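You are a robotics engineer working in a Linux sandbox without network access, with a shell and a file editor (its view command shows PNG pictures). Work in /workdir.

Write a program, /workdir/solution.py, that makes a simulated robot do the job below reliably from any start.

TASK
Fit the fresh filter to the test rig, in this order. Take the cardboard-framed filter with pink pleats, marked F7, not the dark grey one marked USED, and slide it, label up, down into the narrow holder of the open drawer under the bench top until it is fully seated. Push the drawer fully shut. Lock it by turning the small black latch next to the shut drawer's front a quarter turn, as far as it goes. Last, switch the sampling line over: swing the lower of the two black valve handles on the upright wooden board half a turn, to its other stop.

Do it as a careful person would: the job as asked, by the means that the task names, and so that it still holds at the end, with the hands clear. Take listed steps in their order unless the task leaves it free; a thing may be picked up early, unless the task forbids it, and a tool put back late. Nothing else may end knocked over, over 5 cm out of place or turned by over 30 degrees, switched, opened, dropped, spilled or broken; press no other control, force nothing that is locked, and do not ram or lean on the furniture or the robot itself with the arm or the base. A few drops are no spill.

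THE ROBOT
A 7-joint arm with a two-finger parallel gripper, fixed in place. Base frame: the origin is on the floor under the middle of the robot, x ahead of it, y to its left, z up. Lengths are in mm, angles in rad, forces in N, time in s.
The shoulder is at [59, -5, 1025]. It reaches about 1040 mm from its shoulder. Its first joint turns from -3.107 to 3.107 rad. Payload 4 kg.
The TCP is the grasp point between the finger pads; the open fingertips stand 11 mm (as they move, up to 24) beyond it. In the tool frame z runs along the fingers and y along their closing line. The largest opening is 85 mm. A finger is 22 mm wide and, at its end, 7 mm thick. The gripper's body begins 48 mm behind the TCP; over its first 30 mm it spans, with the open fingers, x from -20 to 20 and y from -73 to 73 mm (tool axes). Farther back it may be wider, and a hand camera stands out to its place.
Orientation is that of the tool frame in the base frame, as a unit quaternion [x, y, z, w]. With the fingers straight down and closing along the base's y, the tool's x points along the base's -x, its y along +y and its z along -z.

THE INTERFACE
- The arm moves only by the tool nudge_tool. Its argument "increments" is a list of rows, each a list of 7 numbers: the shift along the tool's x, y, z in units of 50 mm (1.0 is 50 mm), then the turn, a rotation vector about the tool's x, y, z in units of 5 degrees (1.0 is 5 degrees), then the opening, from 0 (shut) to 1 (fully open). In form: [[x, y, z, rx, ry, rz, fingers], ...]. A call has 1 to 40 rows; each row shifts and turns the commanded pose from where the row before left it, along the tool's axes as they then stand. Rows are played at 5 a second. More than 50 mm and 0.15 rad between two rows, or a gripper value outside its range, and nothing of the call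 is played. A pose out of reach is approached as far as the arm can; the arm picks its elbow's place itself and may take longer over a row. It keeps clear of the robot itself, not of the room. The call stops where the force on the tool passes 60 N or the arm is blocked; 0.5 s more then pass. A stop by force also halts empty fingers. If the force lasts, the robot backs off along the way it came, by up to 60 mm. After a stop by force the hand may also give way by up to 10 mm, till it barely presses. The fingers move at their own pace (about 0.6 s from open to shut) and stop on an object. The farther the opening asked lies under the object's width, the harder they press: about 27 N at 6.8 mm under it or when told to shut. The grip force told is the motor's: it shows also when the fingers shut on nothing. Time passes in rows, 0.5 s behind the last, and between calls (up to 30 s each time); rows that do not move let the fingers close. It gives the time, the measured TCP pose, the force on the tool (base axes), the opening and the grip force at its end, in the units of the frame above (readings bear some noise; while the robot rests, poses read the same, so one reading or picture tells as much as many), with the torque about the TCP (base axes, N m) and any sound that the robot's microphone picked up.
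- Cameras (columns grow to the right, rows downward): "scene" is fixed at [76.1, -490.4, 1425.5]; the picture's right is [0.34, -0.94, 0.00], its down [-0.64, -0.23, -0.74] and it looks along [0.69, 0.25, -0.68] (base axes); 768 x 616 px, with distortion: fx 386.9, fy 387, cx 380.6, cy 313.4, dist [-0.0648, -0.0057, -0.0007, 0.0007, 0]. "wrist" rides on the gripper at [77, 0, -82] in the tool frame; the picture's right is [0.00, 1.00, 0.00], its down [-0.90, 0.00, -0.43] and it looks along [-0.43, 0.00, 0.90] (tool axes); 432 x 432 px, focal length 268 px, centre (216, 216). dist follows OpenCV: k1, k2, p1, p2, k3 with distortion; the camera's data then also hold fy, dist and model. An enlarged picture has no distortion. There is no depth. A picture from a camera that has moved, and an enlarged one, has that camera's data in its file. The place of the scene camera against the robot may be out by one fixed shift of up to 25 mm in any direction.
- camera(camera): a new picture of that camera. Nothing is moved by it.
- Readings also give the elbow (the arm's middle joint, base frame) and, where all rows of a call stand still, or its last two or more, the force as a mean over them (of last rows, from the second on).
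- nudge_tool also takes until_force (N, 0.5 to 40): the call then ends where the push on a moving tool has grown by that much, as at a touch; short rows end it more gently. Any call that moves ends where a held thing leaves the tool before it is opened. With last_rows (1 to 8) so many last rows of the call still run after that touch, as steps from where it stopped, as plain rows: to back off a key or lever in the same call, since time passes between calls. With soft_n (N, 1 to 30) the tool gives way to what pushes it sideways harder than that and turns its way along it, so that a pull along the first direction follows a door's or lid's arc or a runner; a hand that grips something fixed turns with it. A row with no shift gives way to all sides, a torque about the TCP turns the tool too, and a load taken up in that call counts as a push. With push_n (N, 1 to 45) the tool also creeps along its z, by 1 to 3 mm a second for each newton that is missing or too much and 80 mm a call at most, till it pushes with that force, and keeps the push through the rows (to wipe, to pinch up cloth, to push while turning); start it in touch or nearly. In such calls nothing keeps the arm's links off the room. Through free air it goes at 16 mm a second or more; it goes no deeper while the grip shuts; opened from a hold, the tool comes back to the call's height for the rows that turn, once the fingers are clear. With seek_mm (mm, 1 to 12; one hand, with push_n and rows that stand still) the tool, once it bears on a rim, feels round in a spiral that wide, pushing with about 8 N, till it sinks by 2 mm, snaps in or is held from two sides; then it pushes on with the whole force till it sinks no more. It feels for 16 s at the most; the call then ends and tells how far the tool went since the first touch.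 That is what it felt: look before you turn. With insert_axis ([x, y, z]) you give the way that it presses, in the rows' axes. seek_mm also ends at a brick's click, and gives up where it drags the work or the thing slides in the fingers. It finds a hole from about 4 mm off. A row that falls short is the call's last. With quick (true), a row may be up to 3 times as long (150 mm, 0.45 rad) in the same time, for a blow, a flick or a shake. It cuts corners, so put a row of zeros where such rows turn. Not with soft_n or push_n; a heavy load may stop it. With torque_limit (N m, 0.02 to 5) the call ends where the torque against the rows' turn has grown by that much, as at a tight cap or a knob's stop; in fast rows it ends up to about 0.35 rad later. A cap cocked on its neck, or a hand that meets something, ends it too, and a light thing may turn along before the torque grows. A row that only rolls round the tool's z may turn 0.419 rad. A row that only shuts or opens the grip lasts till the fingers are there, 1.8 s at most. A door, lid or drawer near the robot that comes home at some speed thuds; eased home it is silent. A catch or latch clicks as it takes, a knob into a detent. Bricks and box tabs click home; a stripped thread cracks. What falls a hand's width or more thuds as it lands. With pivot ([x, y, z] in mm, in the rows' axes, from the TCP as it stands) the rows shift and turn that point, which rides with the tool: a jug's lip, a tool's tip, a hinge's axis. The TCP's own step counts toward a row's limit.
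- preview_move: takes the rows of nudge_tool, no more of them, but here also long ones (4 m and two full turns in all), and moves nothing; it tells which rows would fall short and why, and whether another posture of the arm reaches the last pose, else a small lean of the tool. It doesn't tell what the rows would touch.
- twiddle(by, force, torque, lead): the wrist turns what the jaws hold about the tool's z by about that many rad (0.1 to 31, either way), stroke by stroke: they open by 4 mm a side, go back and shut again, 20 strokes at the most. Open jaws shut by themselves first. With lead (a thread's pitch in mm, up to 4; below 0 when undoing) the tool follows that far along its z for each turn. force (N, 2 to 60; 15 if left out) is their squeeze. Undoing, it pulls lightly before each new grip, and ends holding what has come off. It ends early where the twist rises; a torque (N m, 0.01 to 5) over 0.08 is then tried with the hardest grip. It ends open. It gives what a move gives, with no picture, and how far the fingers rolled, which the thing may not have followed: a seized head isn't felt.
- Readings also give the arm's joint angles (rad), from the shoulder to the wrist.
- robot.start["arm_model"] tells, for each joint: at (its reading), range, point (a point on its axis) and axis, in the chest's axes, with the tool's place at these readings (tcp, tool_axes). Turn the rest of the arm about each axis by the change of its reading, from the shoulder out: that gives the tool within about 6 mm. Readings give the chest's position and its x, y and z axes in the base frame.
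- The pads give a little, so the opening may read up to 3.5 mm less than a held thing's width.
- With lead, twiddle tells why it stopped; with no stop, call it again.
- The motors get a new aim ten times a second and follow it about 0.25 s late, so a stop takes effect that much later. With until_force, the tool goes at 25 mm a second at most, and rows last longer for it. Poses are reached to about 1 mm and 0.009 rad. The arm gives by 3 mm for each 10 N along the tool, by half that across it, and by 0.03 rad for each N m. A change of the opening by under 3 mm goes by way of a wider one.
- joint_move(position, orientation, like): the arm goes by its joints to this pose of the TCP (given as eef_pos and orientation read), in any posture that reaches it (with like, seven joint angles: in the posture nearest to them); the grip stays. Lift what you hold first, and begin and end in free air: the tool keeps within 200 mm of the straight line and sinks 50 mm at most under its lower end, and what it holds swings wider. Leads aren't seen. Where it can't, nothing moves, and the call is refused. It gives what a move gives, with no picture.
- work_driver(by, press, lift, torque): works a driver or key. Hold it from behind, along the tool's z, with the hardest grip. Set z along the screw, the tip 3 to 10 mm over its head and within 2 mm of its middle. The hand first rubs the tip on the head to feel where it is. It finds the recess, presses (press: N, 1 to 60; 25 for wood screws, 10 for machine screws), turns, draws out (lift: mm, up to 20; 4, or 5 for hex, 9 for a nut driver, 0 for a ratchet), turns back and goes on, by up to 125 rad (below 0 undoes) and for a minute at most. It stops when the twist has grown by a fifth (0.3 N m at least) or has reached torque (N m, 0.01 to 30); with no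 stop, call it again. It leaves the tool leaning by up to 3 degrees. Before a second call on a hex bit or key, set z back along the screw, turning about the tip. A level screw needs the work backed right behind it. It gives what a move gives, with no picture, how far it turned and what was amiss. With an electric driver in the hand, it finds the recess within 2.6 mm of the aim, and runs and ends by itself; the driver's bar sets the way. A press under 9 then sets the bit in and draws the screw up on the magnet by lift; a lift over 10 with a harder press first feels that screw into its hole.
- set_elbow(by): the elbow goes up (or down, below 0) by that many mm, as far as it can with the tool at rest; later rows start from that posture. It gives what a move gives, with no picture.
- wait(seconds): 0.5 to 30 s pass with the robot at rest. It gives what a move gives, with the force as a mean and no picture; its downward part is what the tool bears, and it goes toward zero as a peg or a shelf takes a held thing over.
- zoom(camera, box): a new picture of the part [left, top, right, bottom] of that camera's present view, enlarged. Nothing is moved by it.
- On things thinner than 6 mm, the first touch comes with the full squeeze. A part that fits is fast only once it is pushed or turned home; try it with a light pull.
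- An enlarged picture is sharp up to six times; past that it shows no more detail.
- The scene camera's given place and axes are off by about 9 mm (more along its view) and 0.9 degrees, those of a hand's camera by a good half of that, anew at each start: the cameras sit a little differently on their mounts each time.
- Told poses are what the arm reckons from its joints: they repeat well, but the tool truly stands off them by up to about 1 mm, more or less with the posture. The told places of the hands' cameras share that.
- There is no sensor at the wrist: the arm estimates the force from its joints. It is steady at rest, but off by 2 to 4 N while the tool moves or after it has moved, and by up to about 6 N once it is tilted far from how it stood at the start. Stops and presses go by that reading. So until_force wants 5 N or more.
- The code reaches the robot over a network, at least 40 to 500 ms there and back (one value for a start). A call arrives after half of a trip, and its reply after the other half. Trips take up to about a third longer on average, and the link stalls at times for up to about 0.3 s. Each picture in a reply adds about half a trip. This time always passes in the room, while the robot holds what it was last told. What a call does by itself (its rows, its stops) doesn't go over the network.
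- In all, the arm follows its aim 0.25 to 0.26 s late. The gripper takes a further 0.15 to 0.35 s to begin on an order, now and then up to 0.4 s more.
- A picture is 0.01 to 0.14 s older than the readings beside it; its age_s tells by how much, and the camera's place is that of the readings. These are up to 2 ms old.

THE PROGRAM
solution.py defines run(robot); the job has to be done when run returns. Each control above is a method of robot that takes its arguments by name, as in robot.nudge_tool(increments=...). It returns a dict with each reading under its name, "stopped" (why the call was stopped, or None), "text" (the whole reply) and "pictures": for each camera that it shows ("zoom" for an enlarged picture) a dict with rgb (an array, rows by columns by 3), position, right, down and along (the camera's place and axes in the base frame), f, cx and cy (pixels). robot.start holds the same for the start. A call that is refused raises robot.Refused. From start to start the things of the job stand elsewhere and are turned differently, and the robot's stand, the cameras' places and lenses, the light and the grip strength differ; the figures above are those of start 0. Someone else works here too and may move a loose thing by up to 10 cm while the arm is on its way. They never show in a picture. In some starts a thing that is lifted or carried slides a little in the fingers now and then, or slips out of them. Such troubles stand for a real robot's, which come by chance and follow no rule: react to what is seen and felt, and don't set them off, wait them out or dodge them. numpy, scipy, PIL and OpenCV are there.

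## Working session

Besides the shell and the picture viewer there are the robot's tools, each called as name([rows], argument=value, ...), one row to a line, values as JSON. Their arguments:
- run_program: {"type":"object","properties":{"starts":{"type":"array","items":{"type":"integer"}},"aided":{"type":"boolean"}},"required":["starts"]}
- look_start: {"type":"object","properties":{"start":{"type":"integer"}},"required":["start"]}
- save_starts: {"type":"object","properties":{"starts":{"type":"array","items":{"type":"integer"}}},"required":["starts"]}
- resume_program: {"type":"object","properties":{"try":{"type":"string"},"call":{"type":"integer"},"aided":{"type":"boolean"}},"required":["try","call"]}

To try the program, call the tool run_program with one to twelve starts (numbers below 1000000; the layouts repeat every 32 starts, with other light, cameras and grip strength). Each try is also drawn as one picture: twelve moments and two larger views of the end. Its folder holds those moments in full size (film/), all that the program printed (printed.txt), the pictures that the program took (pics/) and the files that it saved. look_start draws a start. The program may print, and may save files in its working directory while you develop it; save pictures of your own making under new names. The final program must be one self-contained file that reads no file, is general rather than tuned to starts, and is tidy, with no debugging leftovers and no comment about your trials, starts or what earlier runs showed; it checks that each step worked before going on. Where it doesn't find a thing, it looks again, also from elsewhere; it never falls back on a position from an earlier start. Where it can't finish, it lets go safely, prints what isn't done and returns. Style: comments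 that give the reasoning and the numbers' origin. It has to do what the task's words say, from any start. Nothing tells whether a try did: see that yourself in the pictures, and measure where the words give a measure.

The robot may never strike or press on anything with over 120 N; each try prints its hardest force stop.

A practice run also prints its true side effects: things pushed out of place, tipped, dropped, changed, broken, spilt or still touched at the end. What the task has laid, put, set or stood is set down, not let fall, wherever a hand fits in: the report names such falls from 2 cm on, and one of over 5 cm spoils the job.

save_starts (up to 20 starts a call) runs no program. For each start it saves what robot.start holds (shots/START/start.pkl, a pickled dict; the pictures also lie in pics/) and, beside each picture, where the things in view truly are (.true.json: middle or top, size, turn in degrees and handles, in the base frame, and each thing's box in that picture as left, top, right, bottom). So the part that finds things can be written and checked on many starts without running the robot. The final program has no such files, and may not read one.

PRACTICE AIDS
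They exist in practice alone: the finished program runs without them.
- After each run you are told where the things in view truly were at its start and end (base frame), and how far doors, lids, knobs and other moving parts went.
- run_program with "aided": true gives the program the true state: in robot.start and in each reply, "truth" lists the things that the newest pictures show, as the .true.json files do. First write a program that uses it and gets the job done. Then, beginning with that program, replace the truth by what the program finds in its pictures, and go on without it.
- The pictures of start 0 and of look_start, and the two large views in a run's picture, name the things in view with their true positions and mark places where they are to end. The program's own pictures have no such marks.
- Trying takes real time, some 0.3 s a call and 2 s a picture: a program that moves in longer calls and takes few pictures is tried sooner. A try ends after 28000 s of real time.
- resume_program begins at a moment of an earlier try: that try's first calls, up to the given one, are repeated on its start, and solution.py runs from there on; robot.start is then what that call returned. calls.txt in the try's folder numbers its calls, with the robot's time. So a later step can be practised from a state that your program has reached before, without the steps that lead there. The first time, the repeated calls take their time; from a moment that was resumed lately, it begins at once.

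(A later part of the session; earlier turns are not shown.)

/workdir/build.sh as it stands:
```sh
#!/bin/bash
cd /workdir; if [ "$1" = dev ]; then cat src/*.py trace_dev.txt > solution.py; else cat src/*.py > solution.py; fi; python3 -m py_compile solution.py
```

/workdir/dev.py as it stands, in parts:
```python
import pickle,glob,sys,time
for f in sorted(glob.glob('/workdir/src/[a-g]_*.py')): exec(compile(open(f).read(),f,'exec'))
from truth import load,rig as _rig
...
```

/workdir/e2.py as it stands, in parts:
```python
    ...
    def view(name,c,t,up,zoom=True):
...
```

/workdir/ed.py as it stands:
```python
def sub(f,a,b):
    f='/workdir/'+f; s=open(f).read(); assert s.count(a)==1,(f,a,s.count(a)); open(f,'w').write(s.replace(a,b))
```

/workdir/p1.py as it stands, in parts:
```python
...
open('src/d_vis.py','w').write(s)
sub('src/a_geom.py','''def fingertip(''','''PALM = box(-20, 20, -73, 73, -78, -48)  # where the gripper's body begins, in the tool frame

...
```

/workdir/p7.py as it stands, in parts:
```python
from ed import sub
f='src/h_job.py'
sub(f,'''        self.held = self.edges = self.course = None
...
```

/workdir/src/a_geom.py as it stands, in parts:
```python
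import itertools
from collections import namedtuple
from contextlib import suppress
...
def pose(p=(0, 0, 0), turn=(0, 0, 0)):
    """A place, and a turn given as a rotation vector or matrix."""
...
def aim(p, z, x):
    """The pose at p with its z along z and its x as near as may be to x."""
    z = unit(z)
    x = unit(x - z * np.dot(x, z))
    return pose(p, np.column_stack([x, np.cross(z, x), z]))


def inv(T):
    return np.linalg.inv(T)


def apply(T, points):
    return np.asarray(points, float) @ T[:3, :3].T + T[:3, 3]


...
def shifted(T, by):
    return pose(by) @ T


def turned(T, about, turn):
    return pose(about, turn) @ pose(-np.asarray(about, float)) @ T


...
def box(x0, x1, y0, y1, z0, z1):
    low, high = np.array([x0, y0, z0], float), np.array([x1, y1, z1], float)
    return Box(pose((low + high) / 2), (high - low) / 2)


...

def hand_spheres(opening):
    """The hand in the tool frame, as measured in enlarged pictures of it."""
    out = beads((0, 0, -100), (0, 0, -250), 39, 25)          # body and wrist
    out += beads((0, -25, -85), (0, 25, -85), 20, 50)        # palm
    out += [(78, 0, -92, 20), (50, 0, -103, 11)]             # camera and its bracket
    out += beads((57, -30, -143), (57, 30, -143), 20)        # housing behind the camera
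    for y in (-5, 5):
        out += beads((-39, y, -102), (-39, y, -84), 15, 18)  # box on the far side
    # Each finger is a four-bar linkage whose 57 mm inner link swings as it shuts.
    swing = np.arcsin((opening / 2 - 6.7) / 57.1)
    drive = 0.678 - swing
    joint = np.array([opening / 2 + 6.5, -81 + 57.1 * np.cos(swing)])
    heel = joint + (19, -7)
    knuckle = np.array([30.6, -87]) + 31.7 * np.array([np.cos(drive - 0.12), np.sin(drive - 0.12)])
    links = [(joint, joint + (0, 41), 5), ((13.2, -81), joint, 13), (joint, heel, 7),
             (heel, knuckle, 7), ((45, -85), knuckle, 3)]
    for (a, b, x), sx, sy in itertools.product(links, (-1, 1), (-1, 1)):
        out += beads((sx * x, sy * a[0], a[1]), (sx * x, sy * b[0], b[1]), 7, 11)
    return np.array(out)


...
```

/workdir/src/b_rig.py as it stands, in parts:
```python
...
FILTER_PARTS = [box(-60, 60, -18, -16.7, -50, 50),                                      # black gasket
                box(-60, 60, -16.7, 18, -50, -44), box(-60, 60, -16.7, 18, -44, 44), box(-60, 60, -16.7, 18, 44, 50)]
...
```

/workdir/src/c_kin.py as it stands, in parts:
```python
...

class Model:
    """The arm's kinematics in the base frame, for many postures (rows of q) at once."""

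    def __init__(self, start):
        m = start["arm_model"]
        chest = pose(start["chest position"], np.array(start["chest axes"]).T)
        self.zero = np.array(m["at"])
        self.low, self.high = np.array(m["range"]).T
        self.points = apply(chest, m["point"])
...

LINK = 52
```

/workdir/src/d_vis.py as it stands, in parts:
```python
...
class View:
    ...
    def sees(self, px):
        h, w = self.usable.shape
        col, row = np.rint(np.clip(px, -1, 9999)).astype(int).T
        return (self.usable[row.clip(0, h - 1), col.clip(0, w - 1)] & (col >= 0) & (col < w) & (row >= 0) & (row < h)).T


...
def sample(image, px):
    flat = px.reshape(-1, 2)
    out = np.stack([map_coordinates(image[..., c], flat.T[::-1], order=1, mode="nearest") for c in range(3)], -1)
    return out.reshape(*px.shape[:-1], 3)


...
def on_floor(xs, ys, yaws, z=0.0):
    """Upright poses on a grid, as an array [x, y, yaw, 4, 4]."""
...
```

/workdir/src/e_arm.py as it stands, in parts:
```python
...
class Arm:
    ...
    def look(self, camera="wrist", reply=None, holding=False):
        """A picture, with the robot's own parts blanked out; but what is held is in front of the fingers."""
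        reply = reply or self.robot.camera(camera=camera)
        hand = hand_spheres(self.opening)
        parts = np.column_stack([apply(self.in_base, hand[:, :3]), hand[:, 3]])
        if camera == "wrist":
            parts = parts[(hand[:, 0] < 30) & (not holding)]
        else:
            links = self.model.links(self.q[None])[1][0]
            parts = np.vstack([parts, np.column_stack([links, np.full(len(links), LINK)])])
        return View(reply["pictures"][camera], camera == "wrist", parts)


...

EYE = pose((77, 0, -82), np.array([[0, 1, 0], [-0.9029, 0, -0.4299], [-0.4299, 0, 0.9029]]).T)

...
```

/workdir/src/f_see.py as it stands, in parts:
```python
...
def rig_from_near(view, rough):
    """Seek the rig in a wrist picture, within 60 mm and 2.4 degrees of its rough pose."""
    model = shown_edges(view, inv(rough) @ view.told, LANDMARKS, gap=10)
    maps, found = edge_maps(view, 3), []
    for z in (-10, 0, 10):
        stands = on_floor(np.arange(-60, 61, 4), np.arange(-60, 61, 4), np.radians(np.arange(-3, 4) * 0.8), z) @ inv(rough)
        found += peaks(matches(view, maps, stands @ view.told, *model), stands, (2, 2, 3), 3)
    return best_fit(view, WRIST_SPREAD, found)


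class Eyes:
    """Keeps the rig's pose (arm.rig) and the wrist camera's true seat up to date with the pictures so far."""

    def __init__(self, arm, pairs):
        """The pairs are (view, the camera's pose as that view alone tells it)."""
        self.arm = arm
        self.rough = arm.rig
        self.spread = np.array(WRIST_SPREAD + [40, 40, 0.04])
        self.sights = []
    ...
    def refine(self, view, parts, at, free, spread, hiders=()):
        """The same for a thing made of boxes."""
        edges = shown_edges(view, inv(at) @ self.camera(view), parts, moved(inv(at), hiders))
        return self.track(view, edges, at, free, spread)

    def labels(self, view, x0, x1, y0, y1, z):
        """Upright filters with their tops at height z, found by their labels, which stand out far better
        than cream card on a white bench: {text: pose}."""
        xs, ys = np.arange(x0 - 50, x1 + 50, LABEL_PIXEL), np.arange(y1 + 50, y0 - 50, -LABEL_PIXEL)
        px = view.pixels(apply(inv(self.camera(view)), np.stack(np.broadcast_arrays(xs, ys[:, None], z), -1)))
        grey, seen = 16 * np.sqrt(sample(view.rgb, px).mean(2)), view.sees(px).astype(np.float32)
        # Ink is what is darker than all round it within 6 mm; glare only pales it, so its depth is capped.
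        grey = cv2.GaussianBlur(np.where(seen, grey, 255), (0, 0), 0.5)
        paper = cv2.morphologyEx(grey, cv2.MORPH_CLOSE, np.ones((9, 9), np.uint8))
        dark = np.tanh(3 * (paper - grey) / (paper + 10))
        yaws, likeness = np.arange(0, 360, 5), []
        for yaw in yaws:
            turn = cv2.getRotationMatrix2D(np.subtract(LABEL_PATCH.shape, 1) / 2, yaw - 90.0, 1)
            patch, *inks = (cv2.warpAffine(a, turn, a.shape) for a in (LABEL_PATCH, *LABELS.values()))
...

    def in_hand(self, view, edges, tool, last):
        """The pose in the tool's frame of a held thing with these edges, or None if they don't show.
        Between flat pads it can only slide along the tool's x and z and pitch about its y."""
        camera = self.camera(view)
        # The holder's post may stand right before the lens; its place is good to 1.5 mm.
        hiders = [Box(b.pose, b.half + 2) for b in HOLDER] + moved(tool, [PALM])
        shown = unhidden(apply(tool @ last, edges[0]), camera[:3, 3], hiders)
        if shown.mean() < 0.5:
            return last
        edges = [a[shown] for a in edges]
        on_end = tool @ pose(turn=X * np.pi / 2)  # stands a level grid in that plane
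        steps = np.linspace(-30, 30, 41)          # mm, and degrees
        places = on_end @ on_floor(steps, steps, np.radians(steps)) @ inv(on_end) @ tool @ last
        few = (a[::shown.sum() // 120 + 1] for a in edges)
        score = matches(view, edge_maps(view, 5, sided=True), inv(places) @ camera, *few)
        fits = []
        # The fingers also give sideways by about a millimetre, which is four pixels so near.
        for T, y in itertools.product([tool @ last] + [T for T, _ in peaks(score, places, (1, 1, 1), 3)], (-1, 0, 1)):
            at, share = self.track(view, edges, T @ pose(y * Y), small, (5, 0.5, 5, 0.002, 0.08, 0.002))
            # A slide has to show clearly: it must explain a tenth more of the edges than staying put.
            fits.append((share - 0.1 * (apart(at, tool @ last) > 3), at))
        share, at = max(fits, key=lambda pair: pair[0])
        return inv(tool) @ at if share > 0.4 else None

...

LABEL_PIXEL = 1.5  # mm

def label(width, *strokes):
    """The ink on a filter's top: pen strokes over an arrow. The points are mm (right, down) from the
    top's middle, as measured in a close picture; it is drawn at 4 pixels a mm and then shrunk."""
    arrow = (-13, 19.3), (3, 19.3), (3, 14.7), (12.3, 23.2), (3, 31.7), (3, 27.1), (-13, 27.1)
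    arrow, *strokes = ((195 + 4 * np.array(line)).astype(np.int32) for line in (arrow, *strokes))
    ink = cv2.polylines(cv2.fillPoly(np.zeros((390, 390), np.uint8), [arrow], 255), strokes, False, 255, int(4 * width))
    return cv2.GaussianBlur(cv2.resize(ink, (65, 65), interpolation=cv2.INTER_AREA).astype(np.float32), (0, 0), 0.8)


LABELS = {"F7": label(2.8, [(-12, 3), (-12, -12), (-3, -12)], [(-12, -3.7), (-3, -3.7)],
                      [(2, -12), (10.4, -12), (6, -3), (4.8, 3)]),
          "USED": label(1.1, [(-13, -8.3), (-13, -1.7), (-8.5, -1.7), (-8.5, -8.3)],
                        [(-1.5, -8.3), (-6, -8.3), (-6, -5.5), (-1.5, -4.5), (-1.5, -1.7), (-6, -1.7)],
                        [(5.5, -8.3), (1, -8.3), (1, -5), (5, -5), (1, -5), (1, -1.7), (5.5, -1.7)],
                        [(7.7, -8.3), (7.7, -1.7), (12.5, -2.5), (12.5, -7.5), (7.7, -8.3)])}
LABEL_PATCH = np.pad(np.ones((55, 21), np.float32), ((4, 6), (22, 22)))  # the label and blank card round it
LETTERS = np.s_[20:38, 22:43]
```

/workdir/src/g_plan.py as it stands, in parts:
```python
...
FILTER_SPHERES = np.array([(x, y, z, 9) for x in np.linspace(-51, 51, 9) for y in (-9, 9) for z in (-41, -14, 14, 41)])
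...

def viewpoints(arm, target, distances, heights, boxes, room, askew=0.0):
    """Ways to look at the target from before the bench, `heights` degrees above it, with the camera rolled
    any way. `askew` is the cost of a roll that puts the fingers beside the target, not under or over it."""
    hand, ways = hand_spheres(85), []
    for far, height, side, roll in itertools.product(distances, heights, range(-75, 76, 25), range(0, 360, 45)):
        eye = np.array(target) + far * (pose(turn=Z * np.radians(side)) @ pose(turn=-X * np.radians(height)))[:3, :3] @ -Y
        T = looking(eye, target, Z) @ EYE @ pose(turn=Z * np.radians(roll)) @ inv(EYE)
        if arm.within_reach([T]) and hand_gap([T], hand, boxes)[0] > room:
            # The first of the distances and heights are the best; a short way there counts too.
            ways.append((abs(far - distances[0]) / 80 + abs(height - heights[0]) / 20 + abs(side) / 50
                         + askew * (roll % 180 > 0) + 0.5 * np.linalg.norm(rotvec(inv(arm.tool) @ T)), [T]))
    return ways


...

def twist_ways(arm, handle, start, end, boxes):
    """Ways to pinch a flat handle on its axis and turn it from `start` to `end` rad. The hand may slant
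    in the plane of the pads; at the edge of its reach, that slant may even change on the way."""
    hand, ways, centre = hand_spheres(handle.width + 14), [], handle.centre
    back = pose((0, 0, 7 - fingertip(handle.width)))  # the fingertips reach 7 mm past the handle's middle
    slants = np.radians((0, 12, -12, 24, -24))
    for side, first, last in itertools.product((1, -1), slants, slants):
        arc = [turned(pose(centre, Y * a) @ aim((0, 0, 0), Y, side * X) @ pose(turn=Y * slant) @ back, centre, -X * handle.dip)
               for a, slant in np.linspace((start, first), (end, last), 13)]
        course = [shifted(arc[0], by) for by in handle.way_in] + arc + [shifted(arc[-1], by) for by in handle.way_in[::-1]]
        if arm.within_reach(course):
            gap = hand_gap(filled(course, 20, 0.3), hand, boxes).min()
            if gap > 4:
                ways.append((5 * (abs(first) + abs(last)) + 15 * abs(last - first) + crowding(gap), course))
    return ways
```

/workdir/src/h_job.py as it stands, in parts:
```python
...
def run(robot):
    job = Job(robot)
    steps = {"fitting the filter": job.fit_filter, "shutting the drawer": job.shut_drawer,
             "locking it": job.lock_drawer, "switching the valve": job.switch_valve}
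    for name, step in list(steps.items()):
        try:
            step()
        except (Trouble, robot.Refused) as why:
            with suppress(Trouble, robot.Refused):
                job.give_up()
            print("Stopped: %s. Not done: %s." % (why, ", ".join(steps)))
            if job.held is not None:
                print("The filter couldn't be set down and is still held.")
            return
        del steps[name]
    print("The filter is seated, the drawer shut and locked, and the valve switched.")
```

```bash
cd /workdir && ./build.sh && awk 'length>120{print FILENAME": "FNR": "length": "$0}' src/*.py; python3 -m pyflakes solution.py 2>&1 | head; python3 - <<'E'
import re,ast
s=open('/workdir/solution.py').read(); t=ast.parse(s)
names=[n.name for n in ast.walk(t) if isinstance(n,(ast.FunctionDef,ast.ClassDef))]+[x.id for n in t.body if isinstance(n,ast.Assign) for x in ast.walk(n.targets[0]) if isinstance(x,ast.Name)]
print([n for n in names if len(re.findall(r'\b'+n+r'\b',s))<2], len(s.splitlines()))
E
```

```text
src/b_rig.py: 41: 121:         box(-2500, 2500, 550, 700, 0, 2500), box(-382, -203, 191, 250, 900, 1137), box(-333, -256, 158, 191, 1077, 1101)]
src/f_see.py: 66: 123:         stands = on_floor(np.arange(-60, 61, 4), np.arange(-60, 61, 4), np.radians(np.arange(-3, 4) * 0.8), z) @ inv(rough)
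src/f_see.py: 128: 123:             spread = np.sqrt(np.abs(cv2.filter2D(dark * dark, -1, patch) - cv2.filter2D(dark, -1, patch) ** 2) + 0.05 ** 2)
src/f_see.py: 142: 132:             upright = cv2.getRotationMatrix2D((float(col), float(row)), 90.0 - yaws[turn], 1) + [[0, 0, 32 - col], [0, 0, 32 - row]]
src/g_plan.py: 19: 122:         eye = np.array(target) + far * (pose(turn=Z * np.radians(side)) @ pose(turn=-X * np.radians(height)))[:3, :3] @ -Y
src/g_plan.py: 71: 122:     load = np.vstack([hand_spheres(36), np.column_stack([apply(inv(grip), FILTER_SPHERES[:, :3]), FILTER_SPHERES[:, 3]])])
src/g_plan.py: 128: 127:         arc = [turned(pose(centre, Y * a) @ aim((0, 0, 0), Y, side * X) @ pose(turn=Y * slant) @ back, centre, -X * handle.dip)
src/g_plan.py: 130: 123:         course = [shifted(arc[0], by) for by in handle.way_in] + arc + [shifted(arc[-1], by) for by in handle.way_in[::-1]]
python3.13: No module named pyflakes
['run'] 1332
```

```bash
cd /workdir && cat > p11.py <<'E'
from ed import sub
sub('src/a_geom.py','import itertools\n','''"""Fit the fresh filter to the test rig, shut and lock its drawer, and switch the sampling line over.

The rig is found by laying a model of its edges on the pictures, the two filters by their labels.
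Moves are planned with the arm's model, for reach and for room. Whatever meets something goes by
touch, and every step is then checked in a new picture and done again if it didn't work.
"""

import itertools
''')
sub('src/a_geom.py','''def hand_spheres(opening):''','''def moved_spheres(T, spheres):
    return np.column_stack([apply(T, spheres[:, :3]), spheres[:, 3]])


def hand_spheres(opening):''')
sub('src/b_rig.py','''        box(-2500, 2500, 550, 700, 0, 2500), box(-382, -203, 191, 250, 900, 1137), box(-333, -256, 158, 191, 1077, 1101)]
CONTROLS = [box(-20, 20, -24, 15, 742, 795), box(-312, -240, 158, 191, 959, 985)]''','''        box(-2500, 2500, 550, 700, 0, 2500),
        box(-382, -203, 191, 250, 900, 1137), box(-333, -256, 158, 191, 1077, 1101)]
CONTROLS = [box(-20, 20, -24, 15, 742, 795), box(-312, -240, 158, 191, 959, 985)]  # the latch, the lower valve''')
sub('src/c_kin.py','''

LINK = 52
''','')
sub('src/c_kin.py','''class Model:''','''LINK = 52  # the radius of the arm's tubes, with their joints


class Model:''')
sub('src/e_arm.py','''np.column_stack([apply(self.in_base, hand[:, :3]), hand[:, 3]])''','moved_spheres(self.in_base, hand)')
sub('src/e_arm.py','''EYE = pose((77''','''# The wrist camera in the tool frame, from the robot's data.
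EYE = pose((77''')
sub('src/f_see.py','''    for z in (-10, 0, 10):
        stands = on_floor(np.arange(-60, 61, 4), np.arange(-60, 61, 4), np.radians(np.arange(-3, 4) * 0.8), z) @ inv(rough)
''','''    shifts, turns = np.arange(-60, 61, 4), np.radians(np.linspace(-2.4, 2.4, 7))
    for z in (-10, 0, 10):
        stands = on_floor(shifts, shifts, turns, z) @ inv(rough)
''')
s=open('/workdir/src/f_see.py').read()
a=s.index("        grey, seen = 16"); b=s.index("    def in_hand")
s=s[:a]+'''        seen = view.sees(px).astype(np.float32)
        dark = ink_in(sample(view.rgb, px), seen)
        yaws = np.arange(0, 360, 5)
        likeness, found = np.array([label_likeness(dark, seen, yaw) for yaw in yaws]), {}
        best = maximum_filter(likeness.max((0, 1)), 15)
        for k, text in enumerate(LABELS):
            wins = likeness[:, k] * (likeness[:, k] == best)
            turn, row, col = np.unravel_index(wins.argmax(), wins.shape)
            at = pose((xs[col], ys[row], z - 50), Z * np.radians(yaws[turn]))
            at, share = self.refine(view, FILTER_PARTS, at, level, (2, 2, 0.04))
            # Both labels have the arrow, which is most of their ink. So the letters must match by themselves too,
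            # and a filter's edges must lie round them.
            if wins.max() > 0.7 and letter_likeness(dark, col, row, yaws[turn], text) > 0.5 and share > 0.35:
                found[text] = at
        return found

'''+s[b:]
a=s.index("LABEL_PIXEL = 1.5")
lab=s[a:]; s=s[:a].rstrip()+'\n'
lab=lab.replace('''    return cv2.GaussianBlur(cv2.resize(ink, (65, 65), interpolation=cv2.INTER_AREA).astype(np.float32), (0, 0), 0.8)
''','''    return cv2.GaussianBlur(cv2.resize(ink, (65, 65), interpolation=cv2.INTER_AREA).astype(np.float32), (0, 0), 0.8)
''')
lab=lab.rstrip()+'''


def ink_in(rgb, seen):
    """Ink is what is darker than all round it within 6 mm; glare only pales it, so its depth is capped."""
    grey = cv2.GaussianBlur(np.where(seen, 16 * np.sqrt(rgb.mean(2)), 255), (0, 0), 0.5)
    paper = cv2.morphologyEx(grey, cv2.MORPH_CLOSE, np.ones((9, 9), np.uint8))
    return np.tanh(3 * (paper - grey) / (paper + 10))


def label_likeness(dark, seen, yaw):
    """For each label, turned by `yaw` degrees, its normalised correlation with the ink at every place."""
    turn = cv2.getRotationMatrix2D((32, 32), yaw - 90.0, 1)
    patch, *inks = (cv2.warpAffine(a, turn, a.shape) for a in (LABEL_PATCH, *LABELS.values()))
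    patch /= patch.sum()
    variance = np.abs(cv2.filter2D(dark * dark, -1, patch) - cv2.filter2D(dark, -1, patch) ** 2)
    # Four fifths of the label must be in view; the constant keeps faint grain from scoring.
    scale = (cv2.filter2D(seen, -1, patch) > 0.8) / np.sqrt(variance + 0.05 ** 2)
    inks = [ink - (ink * patch).sum() for ink in inks]
    return [scale * cv2.filter2D(dark, -1, ink * patch / np.sqrt((ink * ink * patch).sum())) for ink in inks]


def letter_likeness(dark, col, row, yaw, text):
    """The same for the letters alone, at one place."""
    upright = cv2.getRotationMatrix2D((float(col), float(row)), 90.0 - yaw, 1)
    upright[:, 2] += 32 - col, 32 - row
    letters = cv2.warpAffine(dark, upright, (65, 65))[LETTERS]
    return cv2.matchTemplate(letters, LABELS[text][LETTERS], cv2.TM_CCOEFF_NORMED).max()


'''
s=s.replace('class Eyes:',lab+'class Eyes:')
open('/workdir/src/f_see.py','w').write(s)
sub('src/g_plan.py','''        eye = np.array(target) + far * (pose(turn=Z * np.radians(side)) @ pose(turn=-X * np.radians(height)))[:3, :3] @ -Y
''','''        eye = apply(pose(target, Z * np.radians(side)) @ pose(turn=-X * np.radians(height)), -far * Y)
''')
sub('src/g_plan.py','''np.column_stack([apply(inv(grip), FILTER_SPHERES[:, :3]), FILTER_SPHERES[:, 3]])''','moved_spheres(inv(grip), FILTER_SPHERES)')
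sub('src/g_plan.py','''        arc = [turned(pose(centre, Y * a) @ aim((0, 0, 0), Y, side * X) @ pose(turn=Y * slant) @ back, centre, -X * handle.dip)
               for a, slant in np.linspace((start, first), (end, last), 13)]
        course = [shifted(arc[0], by) for by in handle.way_in] + arc + [shifted(arc[-1], by) for by in handle.way_in[::-1]]
''','''        square = aim((0, 0, 0), Y, side * X)
        arc = [axis @ pose(turn=Y * angle) @ square @ pose(turn=Y * slant) @ back
               for angle, slant in np.linspace((start, first), (end, last), 13)]
        way_in, way_out = ([shifted(T, by) for by in handle.way_in] for T in (arc[0], arc[-1]))
        course = way_in + arc + way_out[::-1]
''')
sub('src/g_plan.py','''    hand, ways, centre = hand_spheres(handle.width + 14), [], handle.centre
''','''    hand, ways = hand_spheres(handle.width + 14), []
    axis = pose(handle.centre, -X * handle.dip)
''')
sub('src/h_job.py','''        except (Trouble, robot.Refused) as why:
            with suppress(Trouble, robot.Refused):
''','''        except Exception as why:  # whatever it is, the hand mustn't be left holding or pressing something
            with suppress(Exception):
''')
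E
cp -r src src_bak && python3 p11.py && ./build.sh && awk 'length>120{print FILENAME": "FNR": "length": "$0}' src/*.py; rm -rf src_bak/__pycache__; cat > t38.py <<'E'
# old against new: same labels and same twist courses?
import glob,pickle,numpy as np
def env(d):
    g={}; exec(open('dev.py').read().replace('/workdir/src/','/workdir/%s/'%d),g); return g
A,B=env('src_bak'),env('src')
for g in (A,B):
    r=g['Replay']('runs/013_start26'); out=[]
    for n,v in list(r.V.items())[2:6]: out.append({k:g['P'](T) for k,T in r.e.labels(v,-560,480,10,210,1000).items()})
    print(out)
    w=g['twist_ways'](r.a,g['VALVE'],0,np.pi,g['ROOM']); print(len(w),np.sum([np.sum(c[1]) for c in w]))
    w=g['viewpoints'](r.a,(-200,100,950),(400,480),(50,62),g['ROOM'],50); print(len(w),np.sum([np.sum(c[1]) for c in w]))
E
python3 t38.py
```

```text
[{'F7': '[-107.6  127.7  950. ] r[0. 0. 6.]'}, {'F7': '[-107.3  128.   950. ] r[0.  0.  5.6]', 'USED': '[113.3 123.1 950. ] r[ 0.   0.  90.8]'}, {'F7': '[-105.6  126.6  950. ] r[0.  0.  6.5]'}, {'F7': '[-104.9  126.9  950. ] r[0.  0.  6.6]'}]
21 299724.66279913305
129 121521.13276932057
[{'F7': '[-107.6  127.7  950. ] r[0. 0. 6.]'}, {'F7': '[-107.3  128.   950. ] r[0.  0.  5.6]', 'USED': '[113.3 123.1 950. ] r[ 0.   0.  90.8]'}, {'F7': '[-105.6  126.6  950. ] r[0.  0.  6.5]'}, {'F7': '[-104.9  126.9  950. ] r[0.  0.  6.6]'}]
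21 299724.66279913305
129 121521.13276932057
```

```bash
cd /workdir && sed -n '/^# -* the job/,$p' solution.py | sed -n '118,235p'
```

```text
        # A last look from just over it. So near, the label may be out of view; then touch has to tell.
        stopped = arm.move(astride @ pose(-45 * Z), step=5, until_force=10)
        seen = self.note_filters(arm.look())
        if stopped or (seen is not None and apart(seen, at) > 8):
            self.let_go(ready)
            raise Mishap("the filter was moved")
        if not arm.move(astride, course[0], step=5, until_force=10):
            arm.fingers(0)
        if not 30 < arm.opening < 42:
            self.let_go(*self.way_out)
            raise Mishap("the fingers missed the filter")
        # The pads square the filter up. How it looks now, still on the bench, shows any later slide.
        T = inv(arm.tool) @ self.course[0]
        self.held = aim(*(T[:3, k] * (1, 0, 1) for k in (3, 2, 0)))
        view = arm.look(holding=True)
        self.edges = edges_on(view, inv(arm.tool @ self.held) @ self.eyes.camera(view), FILTER,
                              moved(inv(self.held), [PALM]))
        self.carry(self.course[1], step=10)
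        if apart(self.held, inv(grip)) > 10:
            raise Mishap("the filter slid in the fingers")

    def measure_hold(self):
        """See how the filter sits in the fingers now. Tells whether it showed there."""
        arm = self.arm
        if arm.opening < 20:
            self.held = None
            return False
        held = self.eyes.in_hand(arm.look(holding=True), self.edges, arm.tool, self.held)
        self.held = self.held if held is None else held
        return held is not None

    def carry(self, *places, **options):
        """Take the held filter through these poses of its own, and see how it sits then."""
        stopped = self.arm.move(*(T @ inv(self.held) for T in places), **options)
        if not self.measure_hold():
            raise Mishap("the filter slipped in the fingers, or out of them")
        if stopped:
            raise Mishap("the filter was stopped on its way: " + stopped)

    def lower(self, by):
        """Lower the filter till it bears on something. 8 N is just over the force reading's error."""
        self.arm.move(shifted(self.arm.tool, -by * Z), step=4, until_force=8)

    def seat_filter(self):
        arm = self.arm
        _, _, *way, high, beside, over, seat = self.course
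        self.carry(*way, high)
        down = filled(insertion(inv(self.held), seat), 15, 1)
        if hand_gap(down, hand_spheres(STRADDLE), ROOM + DRAWER + self.others).min() < 0:
            raise Mishap("the filter slid so far that the hand has no room at the holder")
        self.carry(beside, step=20)
        # The holder leaves 3 mm all round. If the filter stops on its rim, try again a little aside.
        for aside in ((0, 0), (0, 0), (2.5, 0), (-2.5, 0), (0, 2.5), (0, -2.5)):
            goal = shifted(over, (*aside, 0))
            for _ in range(3):
                self.carry(goal, step=10)
                if apart(arm.tool @ self.held, goal) < 2:
                    break
            self.lower((goal - seat)[2, 3] + 8)
            if proud(arm.tool @ self.held) < 4:
                return
            self.carry(shifted(arm.tool @ self.held, (goal - arm.tool @ self.held)[2, 3] * Z), step=10)
        raise Mishap("the filter won't go down into the holder")

    def put_back(self):
        """Retrace the held filter's way in short legs, seeing after each how it sits, and stand it on the bench."""
        arm = self.arm
        way = filled(self.course[1:], 20, 0.12)
        back = way[:np.argmin([apart(T, arm.tool @ self.held) for T in way])][::-1]
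        for k in range(0, len(back), 8):
            arm.glide(*(T @ inv(self.held) for T in back[k:k + 8]))
            self.measure_hold()
            if self.held is None:
                return
        self.lower((arm.tool @ self.held - self.course[0])[2, 3] + 8)
        self.let_go(*self.way_out)

    def let_go(self, *way):
        """Open the fingers and feel the way out through these poses."""
        self.arm.fingers(STRADDLE)
        self.held = None
        self.arm.move(*way, step=5, until_force=10)

    def filter_is_seated(self):
        """Look at the holder: from here, else from two more places."""
        for view in itertools.chain([self.arm.look()], self.views(self.holder_ways(), 2)):
            at = self.eyes.labels(view, -76, -56, -130, -105, SEAT[2, 3] + 50).get("F7")
            if at is not None:
                at, _ = self.eyes.refine(view, FILTER_PARTS, at, small, (3, 3, 6, 0.02, 0.05, 0.02), HOLDER)
                if proud(at) < 6:
                    return True
        return False

    def fit_filter(self):
        self.find_rig()
        why = "the filter doesn't show seated in the holder"
        for _ in range(5):
            try:
                self.take_filter()
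                self.seat_filter()
            except Mishap as mishap:
                why = str(mishap)
                if self.held is not None:
                    self.put_back()
            if np.linalg.norm((self.arm.tool - SEAT)[:2, 3]) < 100:
                self.let_go(shifted(self.arm.tool, 110 * Z))
                if self.filter_is_seated():
                    self.drawer = DRAWER + moved(SEAT, [FILTER])
                    return
        raise Trouble(why)

    def shut_drawer(self):
        arm, slid, loaded = self.arm, 0, self.drawer
        arm.fingers(0)
        for _ in range(3):
            way = arm.go(push_ways(arm, slid), ROOM + CONTROLS + self.others, self.drawer)
            if way is None:
                raise Trouble("the arm has no way to push the drawer")
```

```bash
cd /workdir; ls; cat build.sh; wc -l solution.py; sed -n 1,330p solution.py
```

```text
__pycache__
ba0.py
ba1.pkl
ba1.py
ba2.py
build.sh
dev.py
devlib.py
e1.py
e2.py
e3.py
e4.py
e5.py
ed.py
hand1.py
holds.pkl
inject_dev.txt
k1.py
k2.py
kin0.py
lay.pkl
lib0.py
mkinj.py
mont.py
p1.py
p10.py
p11.py
p2.py
p3.py
p4.py
p5.py
p6.py
p7.py
p8.py
p9.py
pics
runs
shots
solution.py
src
src_bak
start0
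t1.py
t10.py
t11.py
t12.py
t13.py
t14.py
t15.py
t16.py
t17.py
t18.py
t19.py
t2.py
t20.py
t21.py
t22.py
t23.py
t24.py
t25.py
t26.py
t27.py
t28.py
t29.py
t3.py
t30.py
t31.py
t32.py
t33.py
t34.py
t35.py
t36.py
t37.py
t38.py
t4.py
t5.py
t6.py
t7.py
t8.py
t9.py
tab.py
trace_dev.txt
tri.py
truth.py
#!/bin/bash
cd /workdir; if [ "$1" = dev ]; then cat src/*.py trace_dev.txt > solution.py; else cat src/*.py > solution.py; fi; python3 -m py_compile solution.py
1360 solution.py
"""Fit the fresh filter to the test rig, shut and lock its drawer, and switch the sampling line over.

The rig is found by laying a model of its edges on the pictures, the two filters by their labels.
Moves are planned with the arm's model, for reach and for room. Whatever meets something goes by
touch, and every step is then checked in a new picture and done again if it didn't work.
"""

import itertools
from collections import namedtuple
from contextlib import suppress
from functools import partial

import cv2
import numpy as np
from scipy.ndimage import map_coordinates, maximum_filter
from scipy.optimize import least_squares
from scipy.spatial import KDTree
from scipy.spatial.transform import Rotation

X, Y, Z = np.eye(3)


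class Trouble(Exception):
    """A step can't be done, or didn't work."""


# ---------------------------------------------------------------- geometry
# Poses are 4x4 matrices, lengths mm.

def unit(v):
    return np.asarray(v, float) / np.linalg.norm(v)


def pose(p=(0, 0, 0), turn=(0, 0, 0)):
    """A place, and a turn given as a rotation vector or matrix."""
    T = np.eye(4)
    turn = np.asarray(turn, float)
    T[:3, :3] = turn if turn.ndim == 2 else Rotation.from_rotvec(turn).as_matrix()
    T[:3, 3] = p
    return T


def aim(p, z, x):
    """The pose at p with its z along z and its x as near as may be to x."""
    z = unit(z)
    x = unit(x - z * np.dot(x, z))
    return pose(p, np.column_stack([x, np.cross(z, x), z]))


def inv(T):
    return np.linalg.inv(T)


def apply(T, points):
    return np.asarray(points, float) @ T[:3, :3].T + T[:3, 3]


def rotvec(T):
    return Rotation.from_matrix(T[..., :3, :3]).as_rotvec()


def shifted(T, by):
    return pose(by) @ T


def turned(T, about, turn):
    return pose(about, turn) @ pose(-np.asarray(about, float)) @ T


def apart(A, B):
    """How far two poses differ, in mm; a turn counts as it moves a point 60 mm out, a filter's end."""
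    return np.linalg.norm((A - B)[:3, 3]) + 60 * np.linalg.norm(rotvec(inv(A) @ B))


def between(A, B, step, angle):
    """Evenly spaced poses on the straight way from A (left out) to B."""
    shift, turn = B[:3, 3] - A[:3, 3], rotvec(inv(A) @ B)
    n = int(np.ceil(max(np.linalg.norm(shift) / step, np.linalg.norm(turn) / angle, 1e-6)))
    return [shifted(A @ pose(turn=turn * k / n), shift * k / n) for k in range(1, n + 1)]


def filled(course, step, angle):
    return [course[0]] + [T for A, B in zip(course, course[1:]) for T in between(A, B, step, angle)]


Box = namedtuple("Box", "pose half")


def box(x0, x1, y0, y1, z0, z1):
    low, high = np.array([x0, y0, z0], float), np.array([x1, y1, z1], float)
    return Box(pose((low + high) / 2), (high - low) / 2)


def outline(y, *corners):
    """An upright polygon with these corners (x, z), as boxes that are just lines."""
    points = np.insert(np.array(corners, float), 1, y, axis=1)
    return [Box(aim((a + b) / 2, b - a, Y), np.linalg.norm(b - a) / 2 * Z)
            for a, b in zip(points, np.roll(points, 1, axis=0))]


def moved(T, boxes):
    return [Box(T @ b.pose, b.half) for b in boxes]


def distance_to(boxes, points):
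    """Signed distance from each point to the nearest box."""
    best = np.full(points.shape[:-1], np.inf)
    for b in boxes:
        d = np.abs(apply(inv(b.pose), points)) - b.half
        best = np.minimum(best, np.linalg.norm(np.maximum(d, 0), axis=-1) + np.minimum(d.max(-1), 0))
    return best


def beads(a, b, radius, spacing=None):
    """Spheres (x, y, z, radius) strung from a to b."""
    n = int(np.ceil(np.linalg.norm(np.subtract(b, a)) / (spacing or radius))) + 1
    return [(*p, radius) for p in np.linspace(a, b, n)]


def moved_spheres(T, spheres):
    return np.column_stack([apply(T, spheres[:, :3]), spheres[:, 3]])


def hand_spheres(opening):
    """The hand in the tool frame, as measured in enlarged pictures of it."""
    out = beads((0, 0, -100), (0, 0, -250), 39, 25)          # body and wrist
    out += beads((0, -25, -85), (0, 25, -85), 20, 50)        # palm
    out += [(78, 0, -92, 20), (50, 0, -103, 11)]             # camera and its bracket
    out += beads((57, -30, -143), (57, 30, -143), 20)        # housing behind the camera
    for y in (-5, 5):
        out += beads((-39, y, -102), (-39, y, -84), 15, 18)  # box on the far side
    # Each finger is a four-bar linkage whose 57 mm inner link swings as it shuts.
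    swing = np.arcsin((opening / 2 - 6.7) / 57.1)
    drive = 0.678 - swing
    joint = np.array([opening / 2 + 6.5, -81 + 57.1 * np.cos(swing)])
    heel = joint + (19, -7)
    knuckle = np.array([30.6, -87]) + 31.7 * np.array([np.cos(drive - 0.12), np.sin(drive - 0.12)])
    links = [(joint, joint + (0, 41), 5), ((13.2, -81), joint, 13), (joint, heel, 7),
             (heel, knuckle, 7), ((45, -85), knuckle, 3)]
    for (a, b, x), sx, sy in itertools.product(links, (-1, 1), (-1, 1)):
        out += beads((sx * x, sy * a[0], a[1]), (sx * x, sy * b[0], b[1]), 7, 11)
    return np.array(out)


PALM = box(-20, 20, -73, 73, -78, -48)  # where the gripper's body begins, in the tool frame


def fingertip(opening):
    """How far the fingertips stand beyond the TCP: 11 mm open, 23 to 24 shut."""
    return np.sqrt(57.1 ** 2 - (opening / 2 - 6.7) ** 2) - 33.5


# ---------------------------------------------------------------- the rig
# The rig is one rigid piece of furniture. Its frame: origin on the floor under the latch's
# pivot, x to the right along the bench, y into the bench, z up. The sizes of its parts were
# measured from pictures; where it stands before the robot is found anew each time.

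BENCH_TOP = 900.0
BENCH = [box(-1005, 787, -3.4, 557, 820.5, 898.9),                                      # top and apron
         box(-397, -223.5, -3.6, 13.5, 0, 821), box(693.5, 787, -3.6, 13.5, 0, 821),    # legs
         box(-223.5, 693, -2.6, 9.7, 0, 98.3)]                                          # sill
BOARD = box(-381.7, -203.1, 191.4, 191.6, 899.8, 1134.1)
# The drawer, pulled right out.
TRAVEL = 390.0
FRONT_Y = -387.6
FRONT = box(-120.4, -21.8, FRONT_Y, -378, 682, 815.8)
PULL = box(-81, -71, -429, -387, 709, 789)
HOLDER = [box(-98.6, -33.4, -378, 49, 687.7, 694),                                      # tray
          box(-98.8, -88.2, -180.5, -54.2, 694, 707.4), box(-44, -33.4, -180.5, -54.2, 694, 707.4),  # rails
          box(-99, -33.2, -54.3, -45.9, 694, 735.9), box(-98.7, -33.5, -188.9, -180.8, 694, 736),    # ends
          box(-80.4, -51.8, -196.8, -180.7, 694, 793), box(-98.8, -33.5, -201.9, -198.9, 694, 793.3)]  # post, plate
LANDMARKS = BENCH + [BOARD, FRONT] + HOLDER
# A filter's frame: origin in its middle, x along it, y against the label's arrow, z to the label.
FILTER = box(-60, 60, -18, 18, -50, 50)
FILTER_PARTS = [box(-60, 60, -18, -16.7, -50, 50),                                      # black gasket
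                box(-60, 60, -16.7, 18, -50, -44), box(-60, 60, -16.7, 18, -44, 44), box(-60, 60, -16.7, 18, 44, 50)]
SEAT = pose((-66.1, -117.5, 744.5), Z * np.pi / 2)
# Both handles turn about the rig's y through their centre, from 0 (as their parts are given) to `stop`.
# The fingers pinch them `width` apart, pointing `dip` rad down, and come in by the offsets of `way_in`.
Handle = namedtuple("Handle", "name centre parts stop width dip way_in")
LATCH = Handle("latch", np.array([0, -14, 750.0]),
               [box(-17.6, 17.6, -24, -4, 745.3, 754.7), box(-8, 8, -2, -0.5, 742, 792.5)],  # knob, tongue
               -np.pi / 2, 10, 0, [(0, -75, 0), (0, -35, 0)])
# The valve is only 72 mm over the bench, so the hand dips a little and comes in from above.
VALVE = Handle("valve", np.array([-288, 166, 972.0]),
               outline(166, (-311, 972), (-291, 985), (-242, 980), (-242, 964), (-291, 959)),
               np.pi, 26, 0.08, [(0, -36, 70), (0, -30, 0)])
# What the arm keeps clear of: the bench, the counter to its left, the apparatus at the back,
# the wall, the board and its upper valve.
ROOM = [box(-1100, 790, -3, 600, 815, 900), box(-1100, -223, -3, 600, 0, 815), box(-223, 790, 15, 600, 0, 815),
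        box(-2500, -985, -235, 600, 0, 1100), box(-2500, 790, 215, 600, 900, 1210),
        box(-2500, 2500, 550, 700, 0, 2500),
        box(-382, -203, 191, 250, 900, 1137), box(-333, -256, 158, 191, 1077, 1101)]
CONTROLS = [box(-20, 20, -24, 15, 742, 795), box(-312, -240, 158, 191, 959, 985)]  # the latch, the lower valve
ANY_FILTER = box(-560, 480, -5, 210, 900, 1000)  # wherever one may stand on the bench
DRAWER = HOLDER + [FRONT, PULL]
# The robot's own stand, mast and head, in the base frame.
STAND = [box(-100, 160, -140, 230, 0, 745), box(-90, -25, 110, 215, 740, 1500), box(-90, 35, 70, 215, 1500, 1600)]

# ---------------------------------------------------------------- the arm's model

LINK = 52  # the radius of the arm's tubes, with their joints


class Model:
    """The arm's kinematics in the base frame, for many postures (rows of q) at once."""

    def __init__(self, start):
        m = start["arm_model"]
        chest = pose(start["chest position"], np.array(start["chest axes"]).T)
        self.zero = np.array(m["at"])
        self.low, self.high = np.array(m["range"]).T
        self.points = apply(chest, m["point"])
        self.axes = np.array([unit(chest[:3, :3] @ a) for a in m["axis"]])
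        self.tool = chest @ pose(m["tcp"], Rotation.from_matrix(np.array(m["tool_axes"]).T).as_matrix())

    def forward(self, q):
        """The tool's poses, and a point and the axis of each joint."""
        T = np.tile(np.eye(4), (len(q), 1, 1))
        points, axes = [], []
        for i, (p, a) in enumerate(zip(self.points, self.axes)):
            points.append(T[:, :3, :3] @ p + T[:, :3, 3])
            axes.append(T[:, :3, :3] @ a)
            K = np.cross(np.eye(3), a)
            by = (q[:, i] - self.zero[i])[:, None, None]
            step = np.tile(np.eye(4), (len(q), 1, 1))
            step[:, :3, :3] += np.sin(by) * K + (1 - np.cos(by)) * (K @ K)
            step[:, :3, 3] = p - step[:, :3, :3] @ p
            T = T @ step
        return T @ self.tool, np.stack(points, 1), np.stack(axes, 1)

    def solve(self, goal, q, rounds):
        """Least-motion steps towards the goal, which is also how the robot plays rows.
        Gives the postures and which of them got there."""
        for k in range(rounds + 1):
            T, points, axes = self.forward(q)
            # 300 mm weigh as much as a radian: about the lever from the wrist to the TCP.
            miss = np.hstack([(goal[:3, 3] - T[:, :3, 3]) / 300, rotvec(goal @ inv(T))])
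            there = np.linalg.norm(miss, axis=1) < 2e-3
            if there.all() or k == rounds:
                return q, there
            Jt = np.concatenate([np.cross(axes, T[:, None, :3, 3] - points) / 300, axes], 2)
            dq = (Jt @ np.linalg.solve(Jt.transpose(0, 2, 1) @ Jt + 1e-3 * np.eye(6), miss[..., None]))[..., 0]
            q = np.clip(q + dq / np.maximum(1, np.abs(dq).max(1, keepdims=True) / 0.5), self.low, self.high)

    def links(self, q):
        """Centres of spheres (radius LINK) along the upper arm, forearm and wrist."""
        T, points, _ = self.forward(q)
        ends = [points[:, 1], points[:, 3], points[:, 5], (T @ [0, 0, -260, 1])[:, :3]]
        runs = [np.linspace(a, b, n, axis=1)[:, 1:] for a, b, n in zip(ends, ends[1:], (10, 8, 2))]
        return T, np.concatenate(runs, 1)


# ---------------------------------------------------------------- pictures

class View:
    """A picture without distortion, and its camera's told pose in the base frame."""

    def __init__(self, picture, on_hand, blockers):
        self.K = np.array([[picture["f"], 0, picture["cx"]],
                           [0, picture.get("fy", picture["f"]), picture["cy"]], [0, 0, 1]])
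        rgb = np.ascontiguousarray(picture["rgb"], np.uint8)
        usable = np.full(rgb.shape[:2], 255, np.uint8)
        if picture.get("dist") is not None:
            rgb, usable = (cv2.undistort(a, self.K, np.array(picture["dist"], float)) for a in (rgb, usable))
        axes = np.column_stack([picture["right"], picture["down"], picture["along"]])
        self.told = pose(picture["position"], Rotation.from_matrix(axes).as_matrix())
        self.on_hand = on_hand
        self.rgb = rgb.astype(np.float32)
        # Blank out the robot's own parts (spheres), so that their outlines match nothing.
        centres = apply(inv(self.told), blockers[:, :3])
        for c, radius in zip(centres, blockers[:, 3]):
            if c[2] > radius + 5:
                ring = c + radius * BALL
                cv2.fillConvexPoly(usable, cv2.convexHull(self.pixels(ring).astype(np.int32)), 0)
        self.usable = cv2.erode(usable, np.ones((5, 5), np.uint8), borderValue=0) == 255
        # The root evens out contrast between the lit bench top and the shade under it.
        smooth = cv2.GaussianBlur(16 * np.sqrt(self.rgb), (0, 0), 0.8)
        self.gx, self.gy = (cv2.Sobel(smooth, cv2.CV_32F, *d, scale=1 / 8) for d in ((1, 0), (0, 1)))

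    def pixels(self, points):
        """Pixels of points given in the camera's frame (pixel centres at whole numbers)."""
        return (points @ self.K.T)[..., :2] / np.maximum(points[..., 2:], 1e-3) - 0.5

    def sees(self, px):
        h, w = self.usable.shape
        col, row = np.rint(np.clip(px, -1, 9999)).astype(int).T
        return (self.usable[row.clip(0, h - 1), col.clip(0, w - 1)] & (col >= 0) & (col < w) & (row >= 0) & (row < h)).T


BALL = np.array([unit(d) for d in itertools.product((-1, 0, 1), repeat=3) if any(d)])


def sample(image, px):
    flat = px.reshape(-1, 2)
    out = np.stack([map_coordinates(image[..., c], flat.T[::-1], order=1, mode="nearest") for c in range(3)], -1)
    return out.reshape(*px.shape[:-1], 3)


def box_edges(boxes, spacing):
    """Points along all edges of the boxes, and the stretch of edge (a vector) that each stands for."""
    points, directions = [], []
    for b, k, s, t in itertools.product(boxes, range(3), (-1, 1), (-1, 1)):
        n = max(1, int(round(2 * b.half[k] / spacing)))
        local = np.zeros((n, 3))
        local[:, k], local[:, k - 1], local[:, k - 2] = (2 * np.arange(n) + 1) / n - 1, s, t
        points.append(apply(b.pose, local * b.half))
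        directions.append(np.tile(b.pose[:3, k] * 2 * b.half[k] / n, (n, 1)))
    return np.vstack(points), np.vstack(directions)


def unhidden(points, eye, boxes):
    """Which points can be seen from the eye. The boxes are shrunk so as not to hide their own near edges."""
    free = np.ones(len(points), bool)
    for b in boxes:
        to_box = inv(b.pose)
        start = apply(to_box, eye)
        ray = apply(to_box, points) - start + 1e-9
        core = np.maximum(b.half - 0.4, 0)
        t0, t1 = (-core - start) / ray, (core - start) / ray
        enter, leave = np.minimum(t0, t1).max(1), np.maximum(t0, t1).min(1)
        free &= (enter > leave) | (enter > 0.9999) | (leave < 0)
    return free


def project_edges(view, camera, points, directions):
    """Pixels and unit normals in the picture of edge points, and which lie in it."""
    local = apply(inv(camera), points)
    px = view.pixels(local)
    along = view.pixels(local + 0.1 * directions @ camera[:3, :3]) - px
```

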